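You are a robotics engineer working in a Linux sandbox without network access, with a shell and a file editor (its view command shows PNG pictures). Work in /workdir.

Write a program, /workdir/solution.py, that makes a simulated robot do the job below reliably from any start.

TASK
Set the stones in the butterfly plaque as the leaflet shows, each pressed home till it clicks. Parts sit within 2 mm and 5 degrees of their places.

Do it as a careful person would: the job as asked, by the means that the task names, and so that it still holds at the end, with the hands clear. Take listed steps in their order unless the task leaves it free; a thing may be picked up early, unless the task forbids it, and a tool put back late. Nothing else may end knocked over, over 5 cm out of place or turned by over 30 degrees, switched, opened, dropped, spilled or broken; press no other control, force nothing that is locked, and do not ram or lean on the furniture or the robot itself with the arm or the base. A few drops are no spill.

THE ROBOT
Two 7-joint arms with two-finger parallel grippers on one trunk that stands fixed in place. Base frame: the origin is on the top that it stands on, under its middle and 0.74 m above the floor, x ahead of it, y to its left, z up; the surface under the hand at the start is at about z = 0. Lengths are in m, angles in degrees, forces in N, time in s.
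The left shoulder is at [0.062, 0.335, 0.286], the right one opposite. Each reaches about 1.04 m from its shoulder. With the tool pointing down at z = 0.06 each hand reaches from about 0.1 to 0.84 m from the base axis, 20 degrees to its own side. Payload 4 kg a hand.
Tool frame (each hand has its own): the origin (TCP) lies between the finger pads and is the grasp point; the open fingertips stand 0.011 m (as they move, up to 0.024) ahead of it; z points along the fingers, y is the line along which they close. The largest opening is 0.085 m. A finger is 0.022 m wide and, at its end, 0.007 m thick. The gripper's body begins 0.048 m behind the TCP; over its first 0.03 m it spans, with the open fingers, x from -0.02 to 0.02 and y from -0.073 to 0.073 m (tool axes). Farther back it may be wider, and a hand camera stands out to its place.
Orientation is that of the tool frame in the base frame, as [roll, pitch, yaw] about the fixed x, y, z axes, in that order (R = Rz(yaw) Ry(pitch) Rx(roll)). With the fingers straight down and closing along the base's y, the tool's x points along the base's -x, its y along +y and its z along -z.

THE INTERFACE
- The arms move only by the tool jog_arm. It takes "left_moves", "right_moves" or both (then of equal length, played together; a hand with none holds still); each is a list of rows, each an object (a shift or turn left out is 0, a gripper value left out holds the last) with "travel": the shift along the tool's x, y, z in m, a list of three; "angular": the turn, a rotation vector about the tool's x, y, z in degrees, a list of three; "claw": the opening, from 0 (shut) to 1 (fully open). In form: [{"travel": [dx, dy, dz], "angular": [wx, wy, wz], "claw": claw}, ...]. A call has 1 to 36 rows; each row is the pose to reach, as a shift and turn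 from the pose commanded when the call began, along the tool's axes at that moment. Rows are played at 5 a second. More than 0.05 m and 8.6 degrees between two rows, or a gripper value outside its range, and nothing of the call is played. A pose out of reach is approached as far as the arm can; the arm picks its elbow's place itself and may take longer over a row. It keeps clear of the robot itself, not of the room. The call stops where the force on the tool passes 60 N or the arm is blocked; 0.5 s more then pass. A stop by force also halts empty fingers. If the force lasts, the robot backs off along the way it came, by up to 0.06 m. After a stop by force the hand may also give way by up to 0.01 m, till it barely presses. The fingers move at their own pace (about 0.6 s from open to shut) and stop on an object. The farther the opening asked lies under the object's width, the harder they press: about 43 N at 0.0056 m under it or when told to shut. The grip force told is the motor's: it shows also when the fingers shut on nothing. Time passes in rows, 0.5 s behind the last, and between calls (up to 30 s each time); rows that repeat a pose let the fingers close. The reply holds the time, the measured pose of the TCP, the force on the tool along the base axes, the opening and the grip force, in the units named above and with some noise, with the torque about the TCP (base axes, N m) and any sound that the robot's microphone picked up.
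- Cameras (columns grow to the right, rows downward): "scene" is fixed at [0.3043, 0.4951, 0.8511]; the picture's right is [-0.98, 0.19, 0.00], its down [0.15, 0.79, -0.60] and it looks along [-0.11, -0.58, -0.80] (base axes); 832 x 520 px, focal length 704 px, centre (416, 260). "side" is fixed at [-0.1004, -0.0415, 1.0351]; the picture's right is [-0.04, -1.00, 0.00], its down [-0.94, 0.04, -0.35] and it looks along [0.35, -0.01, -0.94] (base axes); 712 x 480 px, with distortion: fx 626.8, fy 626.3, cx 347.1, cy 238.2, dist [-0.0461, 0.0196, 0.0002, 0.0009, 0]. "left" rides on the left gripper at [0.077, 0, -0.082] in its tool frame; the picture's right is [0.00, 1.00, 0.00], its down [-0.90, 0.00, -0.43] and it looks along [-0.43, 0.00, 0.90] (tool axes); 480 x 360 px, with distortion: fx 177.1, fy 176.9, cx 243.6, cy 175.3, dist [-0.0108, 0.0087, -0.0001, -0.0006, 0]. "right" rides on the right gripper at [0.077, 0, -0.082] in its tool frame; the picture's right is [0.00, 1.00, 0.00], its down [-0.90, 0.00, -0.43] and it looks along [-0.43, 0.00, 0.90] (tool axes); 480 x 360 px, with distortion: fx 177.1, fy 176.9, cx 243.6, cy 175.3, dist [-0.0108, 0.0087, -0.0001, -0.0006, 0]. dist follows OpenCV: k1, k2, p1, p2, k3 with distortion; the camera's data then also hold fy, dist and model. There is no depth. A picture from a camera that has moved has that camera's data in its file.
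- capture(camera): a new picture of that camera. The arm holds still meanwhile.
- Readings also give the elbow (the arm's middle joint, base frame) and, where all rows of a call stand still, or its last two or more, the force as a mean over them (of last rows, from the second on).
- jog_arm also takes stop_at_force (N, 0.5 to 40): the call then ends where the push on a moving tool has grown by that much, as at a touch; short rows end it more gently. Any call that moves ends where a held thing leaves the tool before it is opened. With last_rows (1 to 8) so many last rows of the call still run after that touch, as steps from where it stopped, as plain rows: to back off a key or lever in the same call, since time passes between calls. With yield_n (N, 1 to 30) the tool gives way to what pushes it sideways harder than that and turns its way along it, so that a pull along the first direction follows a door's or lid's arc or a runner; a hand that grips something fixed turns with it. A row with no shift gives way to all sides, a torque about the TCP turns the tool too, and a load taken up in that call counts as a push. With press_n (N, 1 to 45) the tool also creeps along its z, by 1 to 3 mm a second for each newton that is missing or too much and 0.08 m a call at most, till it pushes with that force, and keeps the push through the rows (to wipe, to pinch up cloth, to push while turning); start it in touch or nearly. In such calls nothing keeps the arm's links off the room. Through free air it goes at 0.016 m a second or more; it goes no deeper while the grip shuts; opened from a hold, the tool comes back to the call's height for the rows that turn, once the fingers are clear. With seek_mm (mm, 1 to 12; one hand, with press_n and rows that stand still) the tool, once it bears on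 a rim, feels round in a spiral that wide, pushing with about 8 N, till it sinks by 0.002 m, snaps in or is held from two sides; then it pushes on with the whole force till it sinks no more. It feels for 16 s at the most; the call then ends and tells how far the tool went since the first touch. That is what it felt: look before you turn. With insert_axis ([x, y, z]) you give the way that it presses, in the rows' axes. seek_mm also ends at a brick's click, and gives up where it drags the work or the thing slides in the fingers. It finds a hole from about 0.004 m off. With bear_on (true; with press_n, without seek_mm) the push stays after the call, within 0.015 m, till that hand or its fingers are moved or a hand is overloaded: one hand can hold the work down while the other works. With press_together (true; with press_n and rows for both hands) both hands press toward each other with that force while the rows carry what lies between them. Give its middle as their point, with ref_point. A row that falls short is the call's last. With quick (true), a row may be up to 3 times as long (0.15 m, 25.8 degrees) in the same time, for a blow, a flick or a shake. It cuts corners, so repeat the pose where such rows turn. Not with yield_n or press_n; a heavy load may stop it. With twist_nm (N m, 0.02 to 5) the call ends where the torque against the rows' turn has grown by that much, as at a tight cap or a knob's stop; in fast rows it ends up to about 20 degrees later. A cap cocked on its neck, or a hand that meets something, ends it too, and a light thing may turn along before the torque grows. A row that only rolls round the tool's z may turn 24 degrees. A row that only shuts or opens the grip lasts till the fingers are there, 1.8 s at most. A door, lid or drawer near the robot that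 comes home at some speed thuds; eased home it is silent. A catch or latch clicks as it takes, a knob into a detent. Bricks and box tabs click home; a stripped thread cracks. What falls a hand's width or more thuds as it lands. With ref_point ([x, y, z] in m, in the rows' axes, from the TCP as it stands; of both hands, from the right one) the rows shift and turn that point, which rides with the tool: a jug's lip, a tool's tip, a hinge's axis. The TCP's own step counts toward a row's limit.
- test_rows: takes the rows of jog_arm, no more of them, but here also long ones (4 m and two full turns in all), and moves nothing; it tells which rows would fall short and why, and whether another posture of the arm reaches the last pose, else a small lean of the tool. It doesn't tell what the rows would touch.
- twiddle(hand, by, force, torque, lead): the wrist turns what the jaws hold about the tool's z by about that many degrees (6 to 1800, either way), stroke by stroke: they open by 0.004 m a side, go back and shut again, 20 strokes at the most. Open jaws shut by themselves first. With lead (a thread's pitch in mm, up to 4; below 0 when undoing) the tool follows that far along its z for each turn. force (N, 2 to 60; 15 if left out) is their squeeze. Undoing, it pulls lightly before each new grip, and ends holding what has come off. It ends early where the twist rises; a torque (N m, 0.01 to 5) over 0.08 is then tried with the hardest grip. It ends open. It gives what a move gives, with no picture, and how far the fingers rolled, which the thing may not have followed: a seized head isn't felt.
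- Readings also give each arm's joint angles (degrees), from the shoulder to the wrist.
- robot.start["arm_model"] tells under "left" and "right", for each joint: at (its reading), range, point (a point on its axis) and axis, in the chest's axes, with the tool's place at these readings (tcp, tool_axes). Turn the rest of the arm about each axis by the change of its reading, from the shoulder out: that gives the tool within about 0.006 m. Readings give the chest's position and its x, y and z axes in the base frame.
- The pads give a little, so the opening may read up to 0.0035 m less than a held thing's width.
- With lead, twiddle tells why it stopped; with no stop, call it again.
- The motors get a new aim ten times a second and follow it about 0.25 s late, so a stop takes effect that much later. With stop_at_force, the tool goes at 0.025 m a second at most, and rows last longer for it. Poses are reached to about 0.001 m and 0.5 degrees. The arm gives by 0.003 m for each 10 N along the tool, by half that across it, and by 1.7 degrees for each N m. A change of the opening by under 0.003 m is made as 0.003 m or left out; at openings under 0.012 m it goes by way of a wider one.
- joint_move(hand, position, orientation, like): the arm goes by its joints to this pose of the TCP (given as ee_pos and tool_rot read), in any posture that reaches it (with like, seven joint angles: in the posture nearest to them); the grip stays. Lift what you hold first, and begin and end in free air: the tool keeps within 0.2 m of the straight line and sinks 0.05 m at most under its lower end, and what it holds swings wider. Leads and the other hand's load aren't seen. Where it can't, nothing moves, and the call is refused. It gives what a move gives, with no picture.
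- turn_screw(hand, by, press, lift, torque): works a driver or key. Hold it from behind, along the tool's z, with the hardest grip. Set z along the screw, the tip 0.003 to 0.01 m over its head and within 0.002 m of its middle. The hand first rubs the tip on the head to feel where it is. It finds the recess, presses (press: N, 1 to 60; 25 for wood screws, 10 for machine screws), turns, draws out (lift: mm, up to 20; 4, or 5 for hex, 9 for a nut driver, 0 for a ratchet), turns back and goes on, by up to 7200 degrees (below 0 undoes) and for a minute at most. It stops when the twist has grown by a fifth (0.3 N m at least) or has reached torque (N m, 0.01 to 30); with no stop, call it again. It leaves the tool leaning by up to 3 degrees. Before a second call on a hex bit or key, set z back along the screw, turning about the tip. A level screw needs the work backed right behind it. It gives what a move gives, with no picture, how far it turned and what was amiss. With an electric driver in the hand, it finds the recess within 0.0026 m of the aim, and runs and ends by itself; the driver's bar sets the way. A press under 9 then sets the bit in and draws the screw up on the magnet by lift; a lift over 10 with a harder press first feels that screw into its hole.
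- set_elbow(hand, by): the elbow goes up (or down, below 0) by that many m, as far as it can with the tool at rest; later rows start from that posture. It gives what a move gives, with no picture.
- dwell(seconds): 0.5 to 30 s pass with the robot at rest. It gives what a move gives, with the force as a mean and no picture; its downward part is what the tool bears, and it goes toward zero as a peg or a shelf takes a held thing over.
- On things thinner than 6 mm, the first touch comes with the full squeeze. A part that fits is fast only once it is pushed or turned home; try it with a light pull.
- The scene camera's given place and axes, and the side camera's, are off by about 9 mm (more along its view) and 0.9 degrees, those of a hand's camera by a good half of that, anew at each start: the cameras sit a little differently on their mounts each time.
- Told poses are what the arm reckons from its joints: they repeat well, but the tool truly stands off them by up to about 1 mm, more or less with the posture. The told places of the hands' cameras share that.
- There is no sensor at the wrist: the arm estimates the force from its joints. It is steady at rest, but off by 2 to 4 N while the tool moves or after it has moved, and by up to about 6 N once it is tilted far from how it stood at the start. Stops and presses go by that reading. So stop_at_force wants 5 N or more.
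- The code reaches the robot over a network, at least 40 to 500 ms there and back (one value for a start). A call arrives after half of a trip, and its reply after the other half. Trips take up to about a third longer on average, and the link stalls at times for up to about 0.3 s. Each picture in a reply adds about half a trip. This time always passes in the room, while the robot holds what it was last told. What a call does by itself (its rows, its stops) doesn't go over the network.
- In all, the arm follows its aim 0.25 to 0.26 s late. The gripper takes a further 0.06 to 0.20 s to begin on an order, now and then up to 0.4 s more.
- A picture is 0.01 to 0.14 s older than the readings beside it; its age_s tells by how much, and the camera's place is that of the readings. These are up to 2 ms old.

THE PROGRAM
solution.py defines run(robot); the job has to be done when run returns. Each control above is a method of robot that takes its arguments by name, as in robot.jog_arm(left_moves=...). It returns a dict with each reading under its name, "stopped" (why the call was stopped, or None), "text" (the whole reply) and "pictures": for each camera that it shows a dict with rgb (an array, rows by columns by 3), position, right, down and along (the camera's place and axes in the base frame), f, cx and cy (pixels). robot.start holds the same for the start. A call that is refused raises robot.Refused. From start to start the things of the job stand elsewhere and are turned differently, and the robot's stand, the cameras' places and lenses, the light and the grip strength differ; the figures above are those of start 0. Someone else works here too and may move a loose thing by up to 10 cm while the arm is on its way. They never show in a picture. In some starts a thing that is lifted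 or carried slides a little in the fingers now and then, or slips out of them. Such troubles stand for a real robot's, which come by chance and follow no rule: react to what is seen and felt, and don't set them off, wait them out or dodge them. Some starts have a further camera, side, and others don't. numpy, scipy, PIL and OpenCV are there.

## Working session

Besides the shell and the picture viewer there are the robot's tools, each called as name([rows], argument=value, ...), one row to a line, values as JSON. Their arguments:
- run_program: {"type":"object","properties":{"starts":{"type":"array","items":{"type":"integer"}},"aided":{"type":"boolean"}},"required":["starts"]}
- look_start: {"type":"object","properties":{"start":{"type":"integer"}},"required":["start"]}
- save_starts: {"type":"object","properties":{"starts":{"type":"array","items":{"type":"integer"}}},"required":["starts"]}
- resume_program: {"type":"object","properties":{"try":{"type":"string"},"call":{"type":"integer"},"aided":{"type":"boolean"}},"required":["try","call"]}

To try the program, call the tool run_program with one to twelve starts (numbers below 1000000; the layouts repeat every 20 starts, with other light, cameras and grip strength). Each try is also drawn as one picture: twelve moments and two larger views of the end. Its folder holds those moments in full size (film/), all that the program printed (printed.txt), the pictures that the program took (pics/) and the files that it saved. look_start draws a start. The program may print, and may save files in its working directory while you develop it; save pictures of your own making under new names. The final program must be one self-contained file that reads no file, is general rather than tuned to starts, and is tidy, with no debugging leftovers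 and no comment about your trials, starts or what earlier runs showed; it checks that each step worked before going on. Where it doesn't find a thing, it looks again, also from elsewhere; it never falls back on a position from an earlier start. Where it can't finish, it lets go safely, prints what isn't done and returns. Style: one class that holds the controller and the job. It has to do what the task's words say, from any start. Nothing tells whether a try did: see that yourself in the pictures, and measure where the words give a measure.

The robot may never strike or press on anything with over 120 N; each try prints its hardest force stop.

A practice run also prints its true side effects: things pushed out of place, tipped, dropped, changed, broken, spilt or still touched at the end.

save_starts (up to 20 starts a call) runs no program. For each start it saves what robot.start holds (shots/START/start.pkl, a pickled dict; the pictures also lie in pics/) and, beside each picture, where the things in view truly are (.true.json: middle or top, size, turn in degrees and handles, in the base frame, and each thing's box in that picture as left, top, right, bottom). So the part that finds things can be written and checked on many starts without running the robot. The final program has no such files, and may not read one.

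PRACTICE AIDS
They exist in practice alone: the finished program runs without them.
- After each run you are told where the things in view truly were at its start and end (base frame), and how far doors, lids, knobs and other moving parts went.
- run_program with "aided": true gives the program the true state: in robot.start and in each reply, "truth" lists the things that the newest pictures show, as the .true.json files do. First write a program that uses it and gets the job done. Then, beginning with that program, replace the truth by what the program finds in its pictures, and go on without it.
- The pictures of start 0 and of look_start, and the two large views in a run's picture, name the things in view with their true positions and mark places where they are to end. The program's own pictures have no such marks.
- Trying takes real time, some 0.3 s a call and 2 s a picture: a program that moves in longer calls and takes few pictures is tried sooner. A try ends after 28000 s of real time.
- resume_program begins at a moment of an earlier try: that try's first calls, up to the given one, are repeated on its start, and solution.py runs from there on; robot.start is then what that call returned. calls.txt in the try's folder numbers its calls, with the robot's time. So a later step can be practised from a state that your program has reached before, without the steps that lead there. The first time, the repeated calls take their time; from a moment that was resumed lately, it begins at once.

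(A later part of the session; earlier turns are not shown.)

```bash
cd /workdir && cat src/d_move.py src/e_look.py
```

```text
class Jeweller:
    """The controller of the two arms, and the job."""

    def __init__(self, robot):
        self.robot, self.reply = robot, robot.start
        self.arms = {hand: arm_model(robot.start, hand) for hand in HANDS}
        self.drift = {hand: np.zeros(3) for hand in HANDS}
        self.mount = {hand: np.zeros(6) for hand in HANDS}
        self.white = {hand: np.zeros(3, np.float32) for hand in HANDS}
        self.ordered = {hand: self.told(hand) for hand in HANDS}
        self.hand = "left"
        self.plaque = self.block = self.leaflet = self.held = None
        self.boards, self.loose, self.phantoms = [], [], []
        self.done = self.mishaps = 0
        self.random = np.random.default_rng(0)

    # ------------------------------------------------------------ readings

    def told(self, hand):
        rotation = Rotation.from_euler("xyz", self.reply[hand + "_tool_rot"], degrees=True)
        return pose(self.reply[hand + "_ee_pos"], rotation.as_matrix())

    def tool(self):
        """The working hand's pose, in step with the place that its camera tells."""
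        return shifted(self.told(self.hand), self.drift[self.hand])

    def joints(self, hand=None):
        return np.radians(self.reply[(hand or self.hand) + "_joint angles"])

    def opening(self):
        return self.reply[self.hand + "_opening"]

    def force(self):
        return np.array(self.reply[self.hand + "_ft_force"])

    # ------------------------------------------------------------ what is in the way

    def furniture(self):
        """The robot's stand, the table with what stands on it, and the bounds of the work space."""
        bodies = [solid(pose([0, 0, -1]), [3, 3, 1]), slab(pose([-0.025, 0, 0]), [0.105, 0.05], 0.14),
                  solid(pose([-0.014, 0, 0.13], about(Y, -14.5)), [0.03, 0.03, 1], 0.03)]
        for arm in self.arms.values():
            x, y = arm.points[0, :2]
            bodies += [solid(pose([x, y, 0]), [0.051, 0.051, 0.3], 0.051),
                       solid(pose([x, y, 0.286]), [0.075, 0.075, 0.07], 0.075)]
        if self.block is None:
            return bodies + [slab(pose([1.45, 0, 0]), [1, 3], 0.29), slab(pose(), [3, 3], 0.12)]
        x, y = self.block[:2, 3]
        bodies += [slab(self.block, BLOCK_HALF, PLAQUE_TOP),
                   slab(pose([x + 1.34, 0, 0]), [1, 3], 3), slab(pose([-1.02, 0, 0]), [1, 3], 0.3)]
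        for side in (1, -1):
            bodies += [slab(pose([0, y + side * 1.69, 0]), [3, 1], 3),
                       slab(pose([x + 1, y + side * 1.37, 0]), [1, 1], 0.08)]
        bodies += [slab(board, BOARD_HALF, BOARD_TOP) for board in self.boards]
        foot = pose([x + 0.12, y, 0]) if self.leaflet is None else self.leaflet
        return bodies + [solid(foot @ pose(rotation=about(Y, LEAFLET_LEAN)) @ pose([0.997, 0, 0]),
                               [1, 1 if self.leaflet is None else LEAFLET_HALF + 0.012, 0.31])]

    def seat(self, step):
        """The stone of that step as it is to sit in the plaque."""
        kind, x, y = STEPS[step]
        return Record(kind=kind, pose=self.plaque @ pose([x * MM, y * MM, PLAQUE_TOP + STONE_HEIGHT / 2]))

    def stones(self, but=None):
        stones = self.loose + [self.seat(step) for step in range(self.done)]
        return [stone_solid(stone) for stone in stones if stone is not but and stone is not self.held]

    def obstacles(self, but=None):
        empty = [self.seat(step) for step in range(self.done, len(STEPS)) if self.block is not None]
        rims = [slab(seat.pose, STONE_HALF[seat.kind] + 0.002, RIM_TOP) for seat in empty]
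        return self.furniture() + self.stones(but) + rims

    def floors(self):
        """What a stone may lie on or lean against, besides the table."""
        return [slab(board, BOARD_HALF, BOARD_TOP) for board in self.boards] + [
            slab(self.block, BLOCK_HALF, (BLOCK_TOP + PLAQUE_TOP) / 2), slab(self.plaque, PLAQUE_HALF, RIM_TOP)]

    def arm_balls(self, hand, joints):
        tools, points, _ = forward(self.arms[hand], joints)
        centres, radii = link_balls(points)
        balls = np.vstack([HAND_BALLS, [0, 0, -0.02, 0.06]])
        return np.concatenate([centres, placed(tools, balls[:, :3])], axis=1), np.r_[radii, balls[:, 3]]

    def arm_room(self, hand, joints, other=None):
        """The arm's least distance from the furniture, from itself and from the other arm."""
        centres, radii = self.arm_balls(hand, joints)
        room = np.min([(distance_to(body, centres[:, :12]) - radii[:12]).min(axis=1)
                       for body in self.furniture()], axis=0)
        own = length(centres[:, 12:, None] - centres[:, None, :4]) - radii[12:, None] - radii[:4]
        idle = "left" if hand == "right" else "right"
        if other is None:
            other = self.joints(idle) if hand == self.hand else self.parking(idle)[1]
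        there, sizes = self.arm_balls(idle, other[None])
        across = length(centres[:, :, None] - there[0]) - radii[:, None] - sizes
        return np.min([room, own.min(axis=(1, 2)) + 0.01, across.min(axis=(1, 2))], axis=0)

    def room_at(self, path):
        """The room round the working hand and its arm, for each posture."""
        tools = forward(self.arms[self.hand], path)[0]
        return np.minimum(hand_room(tools, self.opening(), self.obstacles(), bool(self.held)),
                          self.arm_room(self.hand, path) + 0.018)

    def is_clear(self, path, margin):
        """Whether the path keeps the margin, except where it leaves or enters a tight place."""
        if path is None:
            return False
        room = self.room_at(path)
        return np.all(roomy(room, margin) | roomy(room[::-1], margin)[::-1])

    def reachable(self, hand, goals):
        """For each goal the handiest clear posture, and its cost, which is infinite if there is none."""
        best, cost = np.zeros((len(goals), 7)), np.full(len(goals), np.inf)
        joints, index = postures(self.arms[hand], goals) if len(goals) else ([], [])
        if len(joints):
            low, high = self.arms[hand].limits
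            cramped = (0.35 - np.minimum(joints - low, high - joints)).clip(0).sum(axis=1)
            room = self.arm_room(hand, joints)
            costs = (0.3 * np.abs(joints - self.joints(hand)).max(axis=1) + 0.5 * np.abs(joints[:, 2])
                     + 3 * cramped + 20 * (0.03 - room).clip(0) + (joints[:, 5] < 0) + (hand != self.hand))
            for i in np.argsort(-costs):
                if room[i] > 0.012:
                    best[index[i]], cost[index[i]] = joints[i], costs[i]
        return best, cost

    # ------------------------------------------------------------ moving

    def send(self, poses, opening=None, **options):
        """Plays the poses as rows and tells whether they ran to their end."""
        hand = self.hand
        poses = shifted(poses, -self.drift[hand])
        steps = np.linalg.inv(self.ordered[hand]) @ poses
        rows = [dict(travel=step[:3, 3].tolist(), angular=np.degrees(turn_vector(step[:3, :3])).tolist())
                for step in steps]
        if opening is not None:
            rows[0]["claw"] = float(np.clip(opening / WIDEST, 0, 1))
        self.reply = self.robot.jog_arm(**{hand + "_moves": rows}, **options)
        self.ordered[hand] = self.told(hand) if self.reply["stopped"] else poses[-1]
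        return not self.reply["stopped"]

    def aim(self):
        return shifted(self.ordered[self.hand], self.drift[self.hand])

    def jog(self, goal, opening=None, stride=0.045, **options):
        """Goes straight to the goal, easing in at the end; False if the call was stopped."""
        distance, angle = apart(self.aim(), goal)
        count = max(1, int(np.ceil(max(distance / stride, angle / 8))))
        shares = np.r_[np.arange(1, count), count - 0.25, count, count] / count
        return self.send(between(self.aim(), goal, shares), opening, **options)

    def move(self, goal, opening=None):
        """Jogs through free air and makes sure that the hand arrived."""
        went = self.jog(goal, opening)
        distance, angle = apart(self.tool(), goal)
        if not went or distance > 0.005 or angle > 3:
            self.ordered[self.hand] = self.told(self.hand)
            raise RuntimeError("the %s hand did not arrive" % self.hand)

    def set_opening(self, opening):
        self.send(self.aim()[None], opening)

    def swing(self, posture):
        """Goes to the posture by the joints, in pieces over which the tool hardly bows."""
        pieces = 1 + int(np.abs(posture - self.joints())[:6].max() / np.radians(70))
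        for joints in np.linspace(self.joints(), posture, pieces + 1)[1:]:
            goal = forward(self.arms[self.hand], joints[None])[0][0]
            angles = Rotation.from_matrix(goal[:3, :3]).as_euler("xyz", degrees=True)
            self.reply = self.robot.joint_move(hand=self.hand, position=goal[:3, 3].tolist(),
                                               orientation=angles.tolist(), like=np.degrees(joints).tolist())
            self.ordered[self.hand] = self.told(self.hand)
            if self.reply["stopped"]:
                raise RuntimeError("the %s arm was stopped on its way" % self.hand)

    def ways_out(self, joints):
        """Clear straight jogs from a posture into freer air, as their shifts and last postures."""
        arm = self.arms[self.hand]
        tool = forward(arm, joints[None])[0][0]
        inward = unit(np.array([0.3, 0, tool[2, 3] + 0.1]) - tool[:3, 3])
        shifts = [0.04 * Z, 0.07 * inward, 0.1 * Z, 0.15 * inward, 0.2 * Z]
        paths = [slide(arm, joints, shifted(tool, shift)) for shift in shifts]
        return [(np.zeros(3), joints)] + [(shift, path[-1]) for shift, path in zip(shifts, paths)
                                          if path is not None and roomy(self.room_at(path), 0.008).all()]

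    def detour(self, outs, backs):
        """Grows clear joint paths from both ends toward postures high over the table, till two meet."""
        hubs, _ = postures(self.arms[self.hand], pose(
            self.random.uniform([0.18, -0.35, 0.15], [0.42, 0.35, 0.5], (400, 3)),
            downward(*self.random.uniform([0, -60], [360, 60], (400, 2)).T)))
        hubs = hubs[np.argsort(length(hubs - outs[0][1]) + length(hubs - backs[0][1]))]
        hubs = hubs[self.room_at(hubs) > 0.035]
        trees = [[[shift, joints] for shift, joints in ends] for ends in (outs, backs)]
        for hub in hubs[:300:3]:
            met = []
            for tree in trees:
                for branch in sorted(tree, key=lambda branch: length(branch[-1] - hub))[:3]:
                    path = joint_path(branch[-1], hub)
                    free = roomy(self.room_at(path), 0.018).cumprod().sum()
                    if free == len(path):
                        met.append(branch + [hub])
                        tree.append(met[-1])
                        break
                    if free > 12:
                        tree.append(branch + [path[free - 6]])
            if len(met) == 2:
                return met[0][0], met[0][2:] + met[1][-2:0:-1], met[1][0]
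        raise RuntimeError("no clear way for the %s hand" % self.hand)

    def travel(self, goal, posture):
        """Takes the hand from free air to the goal, in about the given posture, clear of everything."""
        arm, here, start = self.arms[self.hand], self.tool(), self.joints()

        def can_jog(first, *tools):
            for tool in tools:
                path = slide(arm, first, tool)
                if not self.is_clear(path, 0.008):
                    return False
                first = path[-1]
            return np.abs(first - posture).max() < 0.3 and is_handy(arm, first)

        if can_jog(start, goal):
            return self.move(goal)
        outs, backs = self.ways_out(start), self.ways_out(posture)
        for (out, first), (back, last) in sorted(product(outs, backs),
                                                 key=lambda pair: length(pair[0][0]) + length(pair[1][0])):
            stops = [] if can_jog(first, shifted(goal, back), goal) else [last]
            if not stops or self.is_clear(joint_path(first, last), 0.018):
                break
        else:
            out, stops, back = self.detour(outs, backs)
        if out.any():
            self.move(shifted(here, out))
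        for joints in stops:
            self.swing(joints)
        if back.any() and not stops:
            self.move(shifted(goal, back))
        self.move(goal)

    def parking(self, hand):
        joints = np.radians([-18, -22, 0, 95, 0, 65, 0])
        return forward(self.arms[hand], joints[None])[0][0], joints

    def park(self):
        if np.abs(self.joints() - self.parking(self.hand)[1]).max() > 0.15:
            self.travel(*self.parking(self.hand))

    def use(self, hand):
        """Makes that hand the working one, after the other has made room."""
        if hand != self.hand:
            self.park()
            self.hand = hand

    def make_room(self):
        """Draws both hands up and back from where they start, and parks them."""
        for hand in HANDS:
            self.hand = hand
            place = self.tool()[:3, 3]
            self.move(pose([min(place[0], 0.38), place[1], 0.40], self.tool()[:3, :3]), WIDEST)
        for hand in sorted(HANDS, key=lambda hand: -HANDS[hand] * self.told(hand)[1, 3]):
            self.hand = hand
            self.park()

    # ------------------------------------------------------------ looking

    def look(self):
        """Takes a picture with the working hand's camera."""
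        hand = self.hand
        picture = self.robot.capture(camera=hand)["pictures"][hand]
        axes = np.array([picture["right"], picture["down"], picture["along"]]).T
        told = pose(picture["position"], Rotation.from_matrix(axes).as_matrix())
        self.drift[hand] = told[:3, 3] - placed(self.told(hand), CAMERA_MOUNT[None])[0]
        view = Record(hand=hand, told=told, camera=mounted(told, self.mount[hand]), rgb=picture["rgb"],
                      tint=tints(picture["rgb"]) - self.white[hand],
                      focal=np.array([picture["f"], picture.get("fy", picture["f"])]),
                      centre=np.array([picture["cx"], picture["cy"]]),
                      dist=np.array(picture.get("dist", np.zeros(5)), float))
        view.free = free_pixels(view, self.tool(), self.opening(), 5 if self.mount[hand].any() else 16)
        return view

    def look_from(self, tools, worth, hands):
        """A picture from that of the tool poses whose worth best pays for getting there; None if there is none."""
        choices = []
        for hand in hands:
            joints, cost = self.reachable(hand, tools)
            choices += [(cost[i] - worth[i], hand, tools[i], joints[i]) for i in np.flatnonzero(np.isfinite(cost))]
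        for _, hand, tool, joints in sorted(choices, key=lambda choice: choice[0])[:15:5]:
            try:
                self.use(hand)
                self.travel(tool, joints)
                return self.look()
            except RuntimeError as trouble:
                print("Trying another way:", trouble)
        return None

    def view_of(self, target, heights, earlier=(), stone=None, hands=HANDS,
                headings=HEADINGS, leans=(-20, 0, 25, 45)):
        """A picture of the target from a handy side that the earlier views don't show, or None.

        The first view is a steep one.  The heights are those that the tool may take.
        """
        plans = np.array(list(product(headings, leans, heights, (-0.7, -0.3, 0.2, 0.6, 1.05),
                                      (0, 0.45, -0.45, 0.9, -0.9), [1])), float)
        rotation = downward(plans[:, 0], plans[:, 1])
        rise = plans[:, 2] + (rotation @ CAMERA_MOUNT)[:, 2] - target[2]
        sides = (about(Z, plans[:, 0]) @ plans[:, 3:, None])[..., 0]
        eyes = target + rise[:, None] * sides
        tools = pose(eyes - rotation @ CAMERA_MOUNT, rotation)
        local = (sides[:, None] @ rotation @ about(Y, -CAMERA_TILT))[:, 0]
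        low, aside = -local[:, 0] / local[:, 2], np.abs(local[:, 1] / local[:, 2])
        good = (rise > 0.06) & (low > -0.6) & (aside < 0.95) & (low < np.where(aside < 0.1, 0.45, -0.05))
        good[good] = hand_room(tools[good], WIDEST, self.obstacles()) > 0.012
        if stone is not None and good.any():
            good[good] = in_sight(eyes[good], target[None], self.obstacles(but=stone), 0.01)
        if earlier:
            known = unit(np.array([view.camera[:3, 3] for view in earlier]) - target)
            novelty = np.arccos((unit(sides) @ known.T).max(axis=1).clip(-1, 1)).clip(0, 0.8) / 0.8
        else:
            novelty = 1 / length(sides) ** 2
        worth = 4 * novelty * np.sqrt(rise.min().clip(0.08) / length(eyes - target))
        return self.look_from(tools[good], worth[good] + self.chance(good.sum()), hands)

    def chance(self, shape):
        """Noise on the choices, so that what went wrong is not tried again in just the same way."""
        return self.random.uniform(0, 0.3 * min(self.mishaps, 3), shape)

    def place_plaque(self, frame):
        self.plaque, self.block = frame, frame @ pose([-PLAQUE_AHEAD, 0, 0])

    def overview(self):
        """Finds the plaque and the leaflet from high above, and returns the picture."""
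        places = [(0.3, y, 0.33) for y in (0, 0.12, -0.12)]
        if self.block is not None:
            places = [(*(self.block[:2, 3] + shift), 0.3) for shift in ((0.06, 0), (0.02, 0.08), (0.02, -0.08))]
        for place in places:
            view = self.look_from(pose(place, downward(np.array([0, 15, -15]))), [3, 0, 0], HANDS)
            if view is not None:
                if not self.white[view.hand].any():
                    view.tint -= np.median(view.tint[60:200, 60:420], axis=(0, 1))
                plaque = find_plaque(view)
                if plaque is not None:
                    self.place_plaque(plaque)
                    leaflet = find_leaflet(view, self.block)
                    self.leaflet = self.leaflet if leaflet is None else leaflet
                    return view
        raise RuntimeError("the plaque is not in sight")

    def calibrate(self, hand):
        """Finds how the hand's camera sits on its mount, and how it renders the mat, from views of the plaque."""
        views, frame, mount = [], self.plaque, np.zeros(6)
        for heading, lean, heights in CALIBRATION_VIEWS:
            view = self.view_of(self.plaque[:3, 3] + PLAQUE_TOP * Z, heights, views[-1:] if lean else (), hands=[hand],
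                                headings=HANDS[hand] * (heading + np.array([-15, 0, 15])), leans=[lean])
            if view is not None:
                view.camera = mounted(view.told, mount)
                views.append(view)
                fit = fit_outline(views, brightness, plaque_outline, frame,
                                  (10, 7, 4, 3, 2) if len(views) < 4 else (4, 3, 2), mount=mount)
                frame, mount = fit.frame, fit.mount
        if len(views) < 4 or fit.share < 0.75:
            raise RuntimeError("the %s camera's views of the plaque do not agree" % hand)
        self.place_plaque(frame)
        self.white[hand] = np.median([mat_tint(view, self.block) for view in views], axis=0).astype(np.float32)
        self.mount[hand] = mount

    def survey(self, wide):
        """Finds everything on the table anew; a wide survey takes in the block and the table's far parts."""
        views = [self.overview()]
        spots = [(-0.09, 0.19), (0, 0.13), (0.09, 0.19), (0, 0.28)] + [(-0.1, 0.32), (0.08, 0.32), (-0.1, 0.04),
                                                                      (0.06, 0.04)] * wide
        for side, (x, y) in product(np.array([1, -1]) * HANDS[self.hand], spots):
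            views.append(self.view_of(self.block[:3, 3] + [x, side * y, 0], (0.13, 0.16), leans=(0, 15)))
        views = [view for view in views if view is not None]
        self.boards = find_boards(views, self.block)
        floors = self.floors()
        points = level_grid((0.26, 0.45) if wide else (0.18, 0.36), 0.003).reshape(-1, 3) + self.block[:3, 3]
        points[:, 2] = level_under(points, floors[:-1]) + 0.009
        taken = self.furniture() + [stone_solid(self.seat(step)) for step in range(self.done)]
        free = np.min([distance_to(body, points) for body in taken], axis=0) > 0.005
        found = spot_stones(views, points[free & (wide | (points[:, 2] < BLOCK_TOP))])
        self.loose = []
        for kinds in [[kind] for kind in STONE_HUES] + [["black", "white"]]:
            wanted = [kind for kind, _, _ in STEPS[self.done:] if kind in kinds]
            stones = [stone for stone in found if stone.kind in kinds][:3 * len(wanted)]
            if len(stones) > len(wanted):
                stones.sort(key=lambda stone: -self.credit(stone, views, floors))
            stones = sorted(stones[:len(wanted)], key=lambda stone: stone.shade)
            for stone, kind in zip(stones, wanted if len(stones) == len(wanted) else ()):
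                stone.kind = kind
            self.loose += stones

    def credit(self, stone, views, floors):
        """How likely it is that a stone truly lies where it was spotted."""
        centre = stone.pose[:3, 3]
        views = sorted(views, key=lambda view: length(view.camera[:3, 3] - centre))[:4]
        doubts = sum(length(centre - phantom) < 0.012 for phantom in self.phantoms)
        return stone.sign + 5 * fit_stone(stone.kind, centre, views, floors).score - doubts

    def recheck_boards(self, views, place):
        """Measures the boards near the place again, as these views show them."""
        for i, board in enumerate(self.boards):
            if distance_to(slab(board, BOARD_HALF, BOARD_TOP), place) < 0.04:
                fit = fit_outline(views, redness, board_outline, board, (5, 3, 2),
                                  [slab(self.block, BLOCK_HALF, BLOCK_TOP)])
                if fit.share > 0.5 and fit.count > 60:
                    self.boards[i] = fit.frame

    def measure(self, stone):
        """Looks at a stone from side after side till it is plain how it lies."""
        views, fit, guess = [], None, stone.pose[:3, 3]
        while len(views) < 7:
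            view = self.view_of(guess, (0.055, 0.075, 0.10), views, stone, [views[0].hand] if views else HANDS)
            if view is None:
                break
            views.append(view)
            if len(views) == 2:
                points = guess + level_grid([0.024] * 2, 0.002).reshape(-1, 3)
                alike = [other for other in spot_stones(views, points, 2) if other.kind == stone.kind
                         or {other.kind, stone.kind} == {"black", "white"}]
                if alike:
                    guess = min((other.pose[:3, 3] for other in alike), key=lambda place: length(place - guess))
                elif stone.kind in STONE_HUES:
                    break
            if len(views) >= 3:
                self.recheck_boards(views, guess)
                fit = fit_stone(stone.kind, guess, views, self.floors(), stone.expected)
                if fit.score < 0.15 or fit.lead > (0.16 if len(views) == 3 else 0.1):
                    break
        if fit is None or fit.score < 0.2:
            self.phantoms.append(guess)
            raise RuntimeError("the %s stone is not where it was seen" % stone.kind)
        stone.pose, stone.measured = fit.pose, True
        if stone.kind not in STONE_HUES:
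            stone.kind = "white" if shade_of(stone, views) > -0.16 else "black"
```

```bash
cd /workdir && cat src/f_hold.py src/g_job.py src/z_run.py dev/watch.py
```

```text
    # ------------------------------------------------------------ picking up and putting down

    def can_descend(self, hand, joints, tool, opening, bodies):
        """Whether the hand can go straight down to the pose from the posture above it."""
        path = slide(self.arms[hand], joints, tool)
        return (path is not None and self.arm_room(hand, path).min() > 0.008
                and hand_room(raised(tool, np.linspace(0, APPROACH, 10)), opening, bodies).min() > 0.0014)

    def ways_to_pick(self, stone, grips, widths, costs):
        """Yields the clear ways of taking the stone with one of the grips, the cheapest first."""
        bodies, tools, gaps = self.obstacles(but=stone), stone.pose @ grips, (0.008, 0.005)
        costs = np.stack([costs, costs + 0.5], -1) + self.chance((len(grips), 1, 1))
        for width, (i, gap) in product(np.unique(widths.round(3)), enumerate(gaps)):
            part = (widths.round(3) == width)[:, None] & np.isfinite(costs[..., i])
            closing = pose((tip_reach(width) - tip_reach(width + gap)) * Z)
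            room = hand_room(tools[part] @ closing, width + gap, bodies)
            costs[part, i] += np.where(room > 0.0015, ((0.004 - room).clip(0) / 0.003) ** 2, np.inf)
        turns = np.flatnonzero(np.isfinite(costs.min(axis=(1, 2))))
        offsets, choices = np.divmod(costs.reshape(len(grips), -1)[turns].argmin(axis=1), len(gaps))
        above = raised(tools[turns, offsets], APPROACH)
        cost = costs[turns, offsets, choices] + np.where(hand_room(above, PEEK, bodies) > 0.004, 0, np.inf)
        ways = []
        for hand in HANDS:
            joints, effort = self.reachable(hand, above)
            ways += [Record(hand=hand, joints=joints[i], grip=grips[turns[i], offsets[i]], width=widths[turns[i]],
                            opening=widths[turns[i]] + gaps[choices[i]], cost=cost[i] + 0.25 * effort[i])
                     for i in np.flatnonzero(np.isfinite(cost + effort))]
        for way in sorted(ways, key=lambda way: way.cost):
            if self.can_descend(way.hand, way.joints, stone.pose @ way.grip, way.opening, bodies):
                yield way

    def descend(self, goal):
        """Goes down to the goal, stopping at a touch; returns by how much the hand fell short."""
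        self.jog(goal, stride=0.004, stop_at_force=8)
        return length(self.tool()[:3, 3] - goal[:3, 3])

    def is_holding(self):
        return self.held is not None and self.opening() > 0.012

    def check_hold(self):
        if abs(self.opening() - self.held.width + 0.0003) > 0.002:
            raise RuntimeError("the %s stone is not square between the fingers" % self.held.kind)

    def pick(self, stone, way):
        """Takes the stone, after a last look from above it."""
        self.use(way.hand)
        self.set_opening(PEEK)
        self.travel(raised(stone.pose @ way.grip, APPROACH), way.joints)
        stone.pose, score = locate(stone, self.look(), level_grid([0.003] * 2, GRAIN).reshape(-1, 3))
        if score < 0.05 and self.mishaps < 4:
            raise RuntimeError("the %s stone has gone from under the hand" % stone.kind)
        self.move(raised(stone.pose @ way.grip, APPROACH - 0.008), way.opening)
        if self.descend(stone.pose @ way.grip) > 0.0025:
            raise RuntimeError("a finger met something on the way to the %s stone" % stone.kind)
        self.set_opening(0)
        if self.opening() < 0.012 or self.opening() > way.width + 0.003:
            raise RuntimeError("the fingers did not close on the %s stone" % stone.kind)
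        stone.grip, stone.width = way.grip.copy(), way.width
        miss = np.linalg.inv(stone.pose @ way.grip) @ self.tool()
        stone.grip[:3, 3] += way.grip[:3, :3] @ (miss[:3, 3] * [1, 0, 1])
        self.held = stone
        self.move(raised(self.aim(), APPROACH))

    def free_spots(self, stone):
        """Places on the mat or on a board's felt with room all round, the best first, and what speaks against each."""
        spots = level_grid((0.14, 0.34), 0.02).reshape(-1, 3) + self.block[:3, 3] * [1, 1, 0]
        spots[:, 2] = level_under(spots, self.floors())
        spots = spots[spots[:, 2] < BLOCK_TOP]
        cost = length(spots - stone.pose[:3, 3]) + 0.4 * (stone.kind == np.where(spots[:, 2] > 0, "white", "black"))
        tall = [body for body in self.furniture()[1:] if body.half[2] > 0.05]
        for bodies, height, least, wanted in (
                ([solid(board, [*BOARD_HALF, 1]) for board in self.boards], 0, 0.018, 0.03),
                ([solid(self.block, [*BLOCK_HALF, 1])], 0, 0.03, 0.07),
                (self.stones(), 0.008, 0.022, 0.05), (tall, 0.06, 0.05, 0.16)):
            distance = np.min([np.abs(distance_to(body, spots + height * Z)) for body in bodies] + [cost + 1], axis=0)
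            cost += np.where(distance > least, 2 * ((wanted - distance) / (wanted - least)).clip(0) ** 2, np.inf)
        cost += self.chance(len(spots))
        best = np.argsort(cost)[:np.isfinite(cost).sum()]
        return spots[best], cost[best]

    def retaking_costs(self, kind, rotation, spots):
        """What it will take to pick up a stone let go at the spots, so rotated and then turned to each of HEADINGS."""
        tools = pose(spots[:, None] + (0.031 + APPROACH) * Z, downward(HEADINGS)).reshape(-1, 4, 4)
        effort = np.min([self.reachable(hand, tools)[1] for hand in HANDS], axis=0)
        effort = (effort + 400 * (0.025 - hand_room(tools, PEEK, self.furniture())).clip(0)).clip(0, 15).reshape(len(spots), -1)
        x, y, _ = rotation[:, 2 if tilt_of(rotation) > 45 else 0]
        angles = np.arange(0, 360, 360 if tilt_of(rotation) > 45 else SYMMETRY.get(kind, 30))
        steps = np.round((np.degrees(np.arctan2(y, x)) + angles) / 30).astype(int)
        return np.min([np.roll(effort, -step, axis=1) for step in steps], axis=0)

    def resting_place(self, stone):
        """Where to let go of the held stone, as nearly upright as the grip allows: pose, posture above it, ground."""
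        lean, height, _ = (part[0, 0] for part in releases(stone.kind, stone.grip[None, None], [stone.width]))
        rotations = downward(HEADINGS, lean) @ stone.grip[:3, :3].T
        turned = pose(rotations @ stone.grip[:3, 3] * [1, 1, 0] + height * Z, downward(HEADINGS, lean))
        opening, bodies = stone.width + 0.01, self.obstacles()
        all_spots, all_costs = self.free_spots(stone)
        for first in range(0, len(all_spots), 40):
            spots, cost = all_spots[first:first + 40], all_costs[first:first + 40]
            tools = shifted(turned, spots[:, None]).reshape(-1, 4, 4)
            joints, effort = self.reachable(self.hand, raised(tools, APPROACH))
            cost = (cost[:, None] + 0.3 * self.retaking_costs(stone.kind, rotations[0], spots)).ravel()
            cost += np.where(hand_room(tools, opening, bodies) > 0.0014, 0.25 * effort, np.inf)
            for i in np.argsort(cost)[:np.isfinite(cost).sum()]:
                if self.can_descend(self.hand, joints[i], tools[i], opening, bodies):
                    return tools[i], joints[i], spots[i // len(HEADINGS), 2]
        raise RuntimeError("no free spot for the %s stone" % stone.kind)

    def put_down(self):
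        stone = self.held
        tool, joints, ground = self.resting_place(stone)
        self.travel(raised(tool, APPROACH), joints)
        if self.descend(tool) > 0.012:
            raise RuntimeError("something lies where the %s stone was to go" % stone.kind)
        stone.pose = self.tool() @ np.linalg.inv(stone.grip)
        stone.pose[2, 3], stone.expected = ground + 0.009, 90 * (tilt_of(stone.pose) > 45)
        self.let_go()

    def let_go(self):
        """Opens the fingers a little, draws the hand up out of the way, and opens them wide."""
        self.set_opening(self.opening() + 0.009)
        self.held = None
        if self.tool()[2, 3] < 0.1:
            self.move(raised(self.aim(), APPROACH))
        if hand_room(self.tool()[None], WIDEST, self.obstacles())[0] < 0.004:
            self.park()
        self.set_opening(WIDEST)

    # ------------------------------------------------------------ setting a stone

    def way_to_seat(self, hand, grip, width):
        """How best to turn the next stone in its setting, and the arm's posture above it; None if no way is clear."""
        seat = self.seat(self.done)
        turns = pose(rotation=about(Z, np.arange(0, 360, SYMMETRY.get(seat.kind, 15))))
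        tools, bodies = seat.pose @ turns @ grip, self.furniture() + self.stones()
        joints, effort = self.reachable(hand, raised(tools, APPROACH))
        outward = length((placed(tools, CAMERA_MOUNT[None])[:, 0] - self.plaque[:3, 3])[:, :2])
        cost = (0.25 * effort + 8 * outward + self.chance(len(tools))
                + ((0.006 - hand_room(tools, width + 0.009, self.stones())).clip(0) / 0.003) ** 2)
        for i in np.argsort(cost)[:np.isfinite(cost).sum()]:
            if self.can_descend(hand, joints[i], tools[i], width + 0.009, bodies):
                return turns[i], joints[i]
        return None

    def take_aim(self):
        """Finds the plaque, and the stone in the fingers, in one picture from just over the setting."""
        stone, view, tool = self.held, self.look(), self.tool()
        stone.pose = tool @ np.linalg.inv(stone.grip)
        fit = fit_outline([view], brightness, plaque_outline, self.plaque, (6, 4, 3, 2),
                          self.stones() + [stone_solid(stone)], heave=MM)
        if fit.share < 0.4 or fit.count < 25:
            raise RuntimeError("the plaque is not where it was")
        self.place_plaque(fit.frame)
        found, score = locate(stone, view, np.outer(np.arange(-0.008, 0.008, 0.00025), tool[:3, 0]))
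        if score > 0.1:
            if length(found[:3, 3] - stone.pose[:3, 3]) > 0.005:
                raise RuntimeError("the %s stone has slid in the fingers" % stone.kind)
            stone.grip = np.linalg.inv(found) @ tool

    def touch(self, home):
        """Lowers the tool toward the pose till it touches, and tells how far above the pose that is."""
        self.move(shifted(home, 0.008 * Z))
        self.send(shifted(home, np.outer(np.arange(7, -4, -1) * MM, Z)), stop_at_force=6)
        return self.tool()[2, 3] - home[2, 3]

    def press(self):
        """Pushes down harder and harder till the stone clicks, then eases off; tells whether it did click."""
        rest, clicked = self.force()[2], "snap" in self.reply["text"]
        for _ in range(9):
            if clicked or self.force()[2] - rest > 46:
                break
            went = self.send(shifted(self.aim(), -0.0025 * Z)[None])
            clicked = "snap" in self.reply["text"]
            if not went:
                break
        self.jog(shifted(self.tool(), -0.0012 * Z))
        return clicked or "snap" in self.reply["text"]

    def insert(self, turn_in_seat, joints):
        """Feels the held stone into its setting and presses it home; tells whether it clicked."""
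        def home():
            return self.seat(self.done).pose @ turn_in_seat @ self.held.grip

        self.travel(raised(home(), APPROACH), joints)
        self.move(raised(home(), 0.013))
        self.check_hold()
        self.take_aim()
        heights = []
        for nudge in NUDGES:
            heights.append(self.touch(home() @ pose([nudge[0] * MM, nudge[1] * MM, 0])))
            self.check_hold()
            if heights[-1] < max(0.003, max(heights) - 0.002) and self.press():
                return True
            self.move(shifted(self.tool(), 0.007 * Z))
        self.move(raised(home(), APPROACH))
        return False

    # ------------------------------------------------------------ the job

    def turn_over(self, stone):
        """Moves a stone to a free spot and turns it toward upright; tells whether it could be taken."""
        grips, widths, costs = turning_grips(stone)
        way = next(self.ways_to_pick(stone, grips, widths, costs + releases(stone.kind, grips, widths)[2]), None)
        if way is not None:
            self.pick(stone, way)
            self.put_down()
        return way is not None

    def set_stone(self, stone):
        """Sets an upright stone as the next step asks; tells whether there was a way to try it."""
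        for way in self.ways_to_pick(stone, *upright_grips(stone)):
            if self.way_to_seat(way.hand, way.grip, way.width) is not None:
                break
        else:
            return False
        self.pick(stone, way)
        if self.insert(*self.way_to_seat(way.hand, way.grip, way.width)):
            self.loose = [other for other in self.loose if other is not stone]
            self.done, self.mishaps = self.done + 1, 0
            self.let_go()
        else:
            self.mishaps += 1
            self.put_down()
            stone.expected = 180
        return True

    def advance(self):
        """Does one thing toward the next step: sets its stone, turns it over, or clears the way to it."""
        kind = STEPS[self.done][0]
        stones = [stone for stone in self.loose if stone.kind == kind]
        if kind not in STONE_HUES and not stones:
            stones = [stone for stone in self.loose if stone.kind not in STONE_HUES and not stone.measured]
        if not stones:
            raise RuntimeError("no %s stone is in sight" % kind)
        stone = stones[self.mishaps // 2 % len(stones)]
        self.measure(stone)
        if stone.kind != kind or tilt_of(stone.pose) < 10 and self.set_stone(stone) or self.turn_over(stone):
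            return
        for other in self.loose:
            if other is not stone and length(other.pose[:3, 3] - stone.pose[:3, 3]) < 0.05:
                self.measure(other)
                if self.turn_over(other):
                    return
        raise RuntimeError("the fingers can't get at the %s stone" % kind)

    def recover(self):
        """After a mishap: frees the hand, putting down what it still holds."""
        self.ordered[self.hand] = self.told(self.hand)
        if self.is_holding():
            if self.tool()[2, 3] < 0.1:
                self.move(raised(self.tool(), 0.025))
            self.put_down()
        elif self.opening() < WIDEST - 0.005:
            self.let_go()

    def prepare(self):
        """Clears the view, finds the plaque and calibrates the hand cameras on it."""
        if self.block is None:
            self.make_room()
            self.overview()
        self.overview()
        for hand in sorted(HANDS, key=lambda hand: hand != self.hand):
            if not self.mount[hand].any():
                self.calibrate(hand)

    def work(self):
        """Takes the steps in their order, starting afresh with a look round after every mishap."""
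        surveyed, tries, step = False, 0, 0
        while self.done < len(STEPS) and tries < 16:
            try:
                self.recover()
                if not all(mount.any() for mount in self.mount.values()):
                    self.prepare()
                if not surveyed:
                    self.survey(wide=self.mishaps > 0)
                    surveyed = True
                self.advance()
            except (RuntimeError, self.robot.Refused) as trouble:
                print("Step %d: %s" % (self.done + 1, trouble))
                surveyed, self.mishaps = False, self.mishaps + 1
            tries, step = (tries + 1) * (step == self.done), self.done
        self.finish()

    def finish(self):
        """Leaves the hands empty and clear, and tells what isn't done."""
        for action in (self.recover, self.park):
            try:
                action()
            except (RuntimeError, self.robot.Refused) as trouble:
                print("While clearing the hands:", trouble)
        left = [kind for kind, _, _ in STEPS[self.done:]]
        print("Not set: " + ", ".join(left) if left else "All the stones are set.")


def run(robot):
    Jeweller(robot).work()

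import pickle, time, traceback
np.set_printoptions(suppress=True,linewidth=200,precision=1)
class Spy:
    def __init__(s,r,d): s.r,s.d,s.start,s.Refused,s.n=r,d,r.start,r.Refused,0
    def __getattr__(s,name):
        def f(**k):
            s.n+=1; rep=getattr(s.r,name)(**k); T=rep.get('truth') or []
            if isinstance(T,dict): T=T.get('things',T)
            if name=='capture': s.d.seen=T
            t=rep.get('text','')
            if rep.get('stopped') and 'stop_at_force' not in k: s.d.say('STOP',name,rep['stopped'])
            if 'heard' in t: s.d.say('  ',t[t.index('heard'):].split('\n')[0][:80])
            return rep
        return f
def ang(R): return np.degrees(np.arctan2(R[1,0],R[0,0]))
class Dev(Jeweller):
    def __init__(s,robot):
        s.f=open('log.txt','w'); s.seen=[]; s.log=[]; s.tag=None; s.t0=time.time()
        super().__init__(Spy(robot,s))
    def say(s,*a): print('%4d %6.1f'%(s.robot.n,s.reply['clock']),*a,file=s.f,flush=True)
    def true(s,st):
        T=[t for t in s.seen if t['name'].endswith(' stone')]
        return min(T,key=lambda t:length(st.pose[:3,3]-t['centre'])) if T else None
    def vs(s,st):
        t=s.true(st)
        if t is None: return ''
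        return 'TRUE %s err %s tilt %s'%(t['name'][:3],(st.pose[:3,3]-t['centre'])*1e3,t.get('tilt'))+(' dyaw %.0f'%((ang(st.pose)-t['yaw']+45)%90-45) if st.kind in SYMMETRY and t.get('tilt',0)<5 else '')
    def look(s):
        v=super().look(); d=dict(vars(v)); d.pop('free'); d.pop('tint'); d['rgb']=cv2.imencode('.png',d['rgb'])[1].tobytes()
        s.log.append(dict(tag=(s.tag,s.done,s.robot.n),view=d,tool=s.tool(),opening=s.opening(),truth=s.seen,white=s.white[s.hand],boards=list(s.boards),plaque=s.plaque,held=s.held and dict(vars(s.held))))
        return v
    def calibrate(s,h):
        s.tag='cal'; super().calibrate(h); s.say('cal',h,s.mount[h]*1e3,'plaque',s.plaque[:2,3]*1e3,'%.1f'%ang(s.plaque),'leaflet',None if s.leaflet is None else s.leaflet[:2,3]*1e3)
    def survey(s,wide):
        s.tag='survey'; super().survey(wide); s.say('survey',wide,len(s.boards),'boards',' '.join('%s(%d,%d)%.1f'%(u.kind[:2],*u.pose[:2,3]*1e3,u.sign) for u in s.loose))
    def measure(s,st):
        s.tag='measure'; n=len(s.log); global FIT; FIT=None
        try: super().measure(st)
        finally: s.say('measure',st.kind,'pics %d-%d'%(n,len(s.log)-1),s.hand,st.pose[:3,3]*1e3,'tilt %.0f'%tilt_of(st.pose),FIT and 'score %.2f lead %.2f'%(FIT.score,FIT.lead),s.vs(st))
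    def pick(s,st,way):
        s.tag='pick'; T=st.pose@way.grip; c=np.linalg.inv(way.grip)[:3,3]; p=st.pose[:3,3].copy()
        s.say('pick',way.hand,'head %.0f lean %.0f slope %.0f alpha %.0f w %.1f gap %.0f u %.1f v %.1f cost %.2f'%(ang(T),np.degrees(np.arcsin(T[2,0])),np.degrees(np.arcsin(T[2,1])),np.degrees(np.arctan2(way.grip[2,0],-way.grip[2,2])),way.width*1e3,(way.opening-way.width)*1e3,-c[0]*1e3,(tip_reach(way.width)-c[2])*1e3,way.cost))
        try: super().pick(st,way)
        finally: s.say('  located',(st.pose[:3,3]-p)*1e3,'score %.2f'%LOC,s.vs(st),'opening %.1f'%(s.opening()*1e3))
    def descend(s,g):
        r=super().descend(g); s.say('  descend',(s.tool()[:3,3]-g[:3,3])*1e3,s.force(),s.reply['stopped'] and 'stopped'); return r
    def let_go(s):
        T=s.tool(); st=s.held
        if st: s.say('  let go at',T[:3,3]*1e3,'lean %.0f tilt %.0f opening %.1f'%(np.degrees(np.arcsin(T[2,0])),tilt_of(T@np.linalg.inv(st.grip)),s.opening()*1e3))
        super().let_go()
    def take_aim(s):
        s.tag='aim'; p=s.seat(s.done).pose[:3,3]; g=np.linalg.inv(s.held.grip)[:3,3]
        try: super().take_aim()
        finally: s.say('  aim pic',len(s.log)-1,'head %.0f'%ang(s.tool()),'seat moved',(s.seat(s.done).pose[:3,3]-p)*1e3,'share %.2f n %d'%(OUT.share,OUT.count),'in hand',(np.linalg.inv(s.held.grip)[:3,3]-g)*1e3,'score %.2f'%LOC,s.vs(s.held))
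    def touch(s,h):
        r=super().touch(h); s.say('  touch %.1f'%(r*1e3),((s.tool()[:3,3]-h[:3,3])@h[:3,:3])[:2]*1e3,s.force()); return r
    def press(s):
        o=[]; snd=s.send; z=s.tool()[2,3]
        def send(*a,**k):
            r=snd(*a,**k); o.append('%.0f/%.1f'%(s.force()[2],(s.tool()[2,3]-z)*1e3)); return r
        s.send=send
        try: r=super().press()
        finally: del s.send
        s.say('  press',r,*o,s.force()); return r
_fit,_loc,_out,_print=fit_stone,locate,fit_outline,print
LOC=0
def fit_stone(*a,**k):
    global FIT; FIT=_fit(*a,**k); return FIT
def locate(*a,**k):
    global LOC; r=_loc(*a,**k); LOC=r[1]; return r
def fit_outline(*a,**k):
    global OUT; OUT=_out(*a,**k); return OUT
def run(robot):
    global print
    d=Dev(robot)
    def print(*a,**k):
        if 'file' in k: return _print(*a,**k)
        d.say('!!',*a); _print(*a)
    try: d.work()
    finally:
        d.say('end real %.0f'%(time.time()-d.t0)); pickle.dump(d.log,open('log.pkl','wb'))
```

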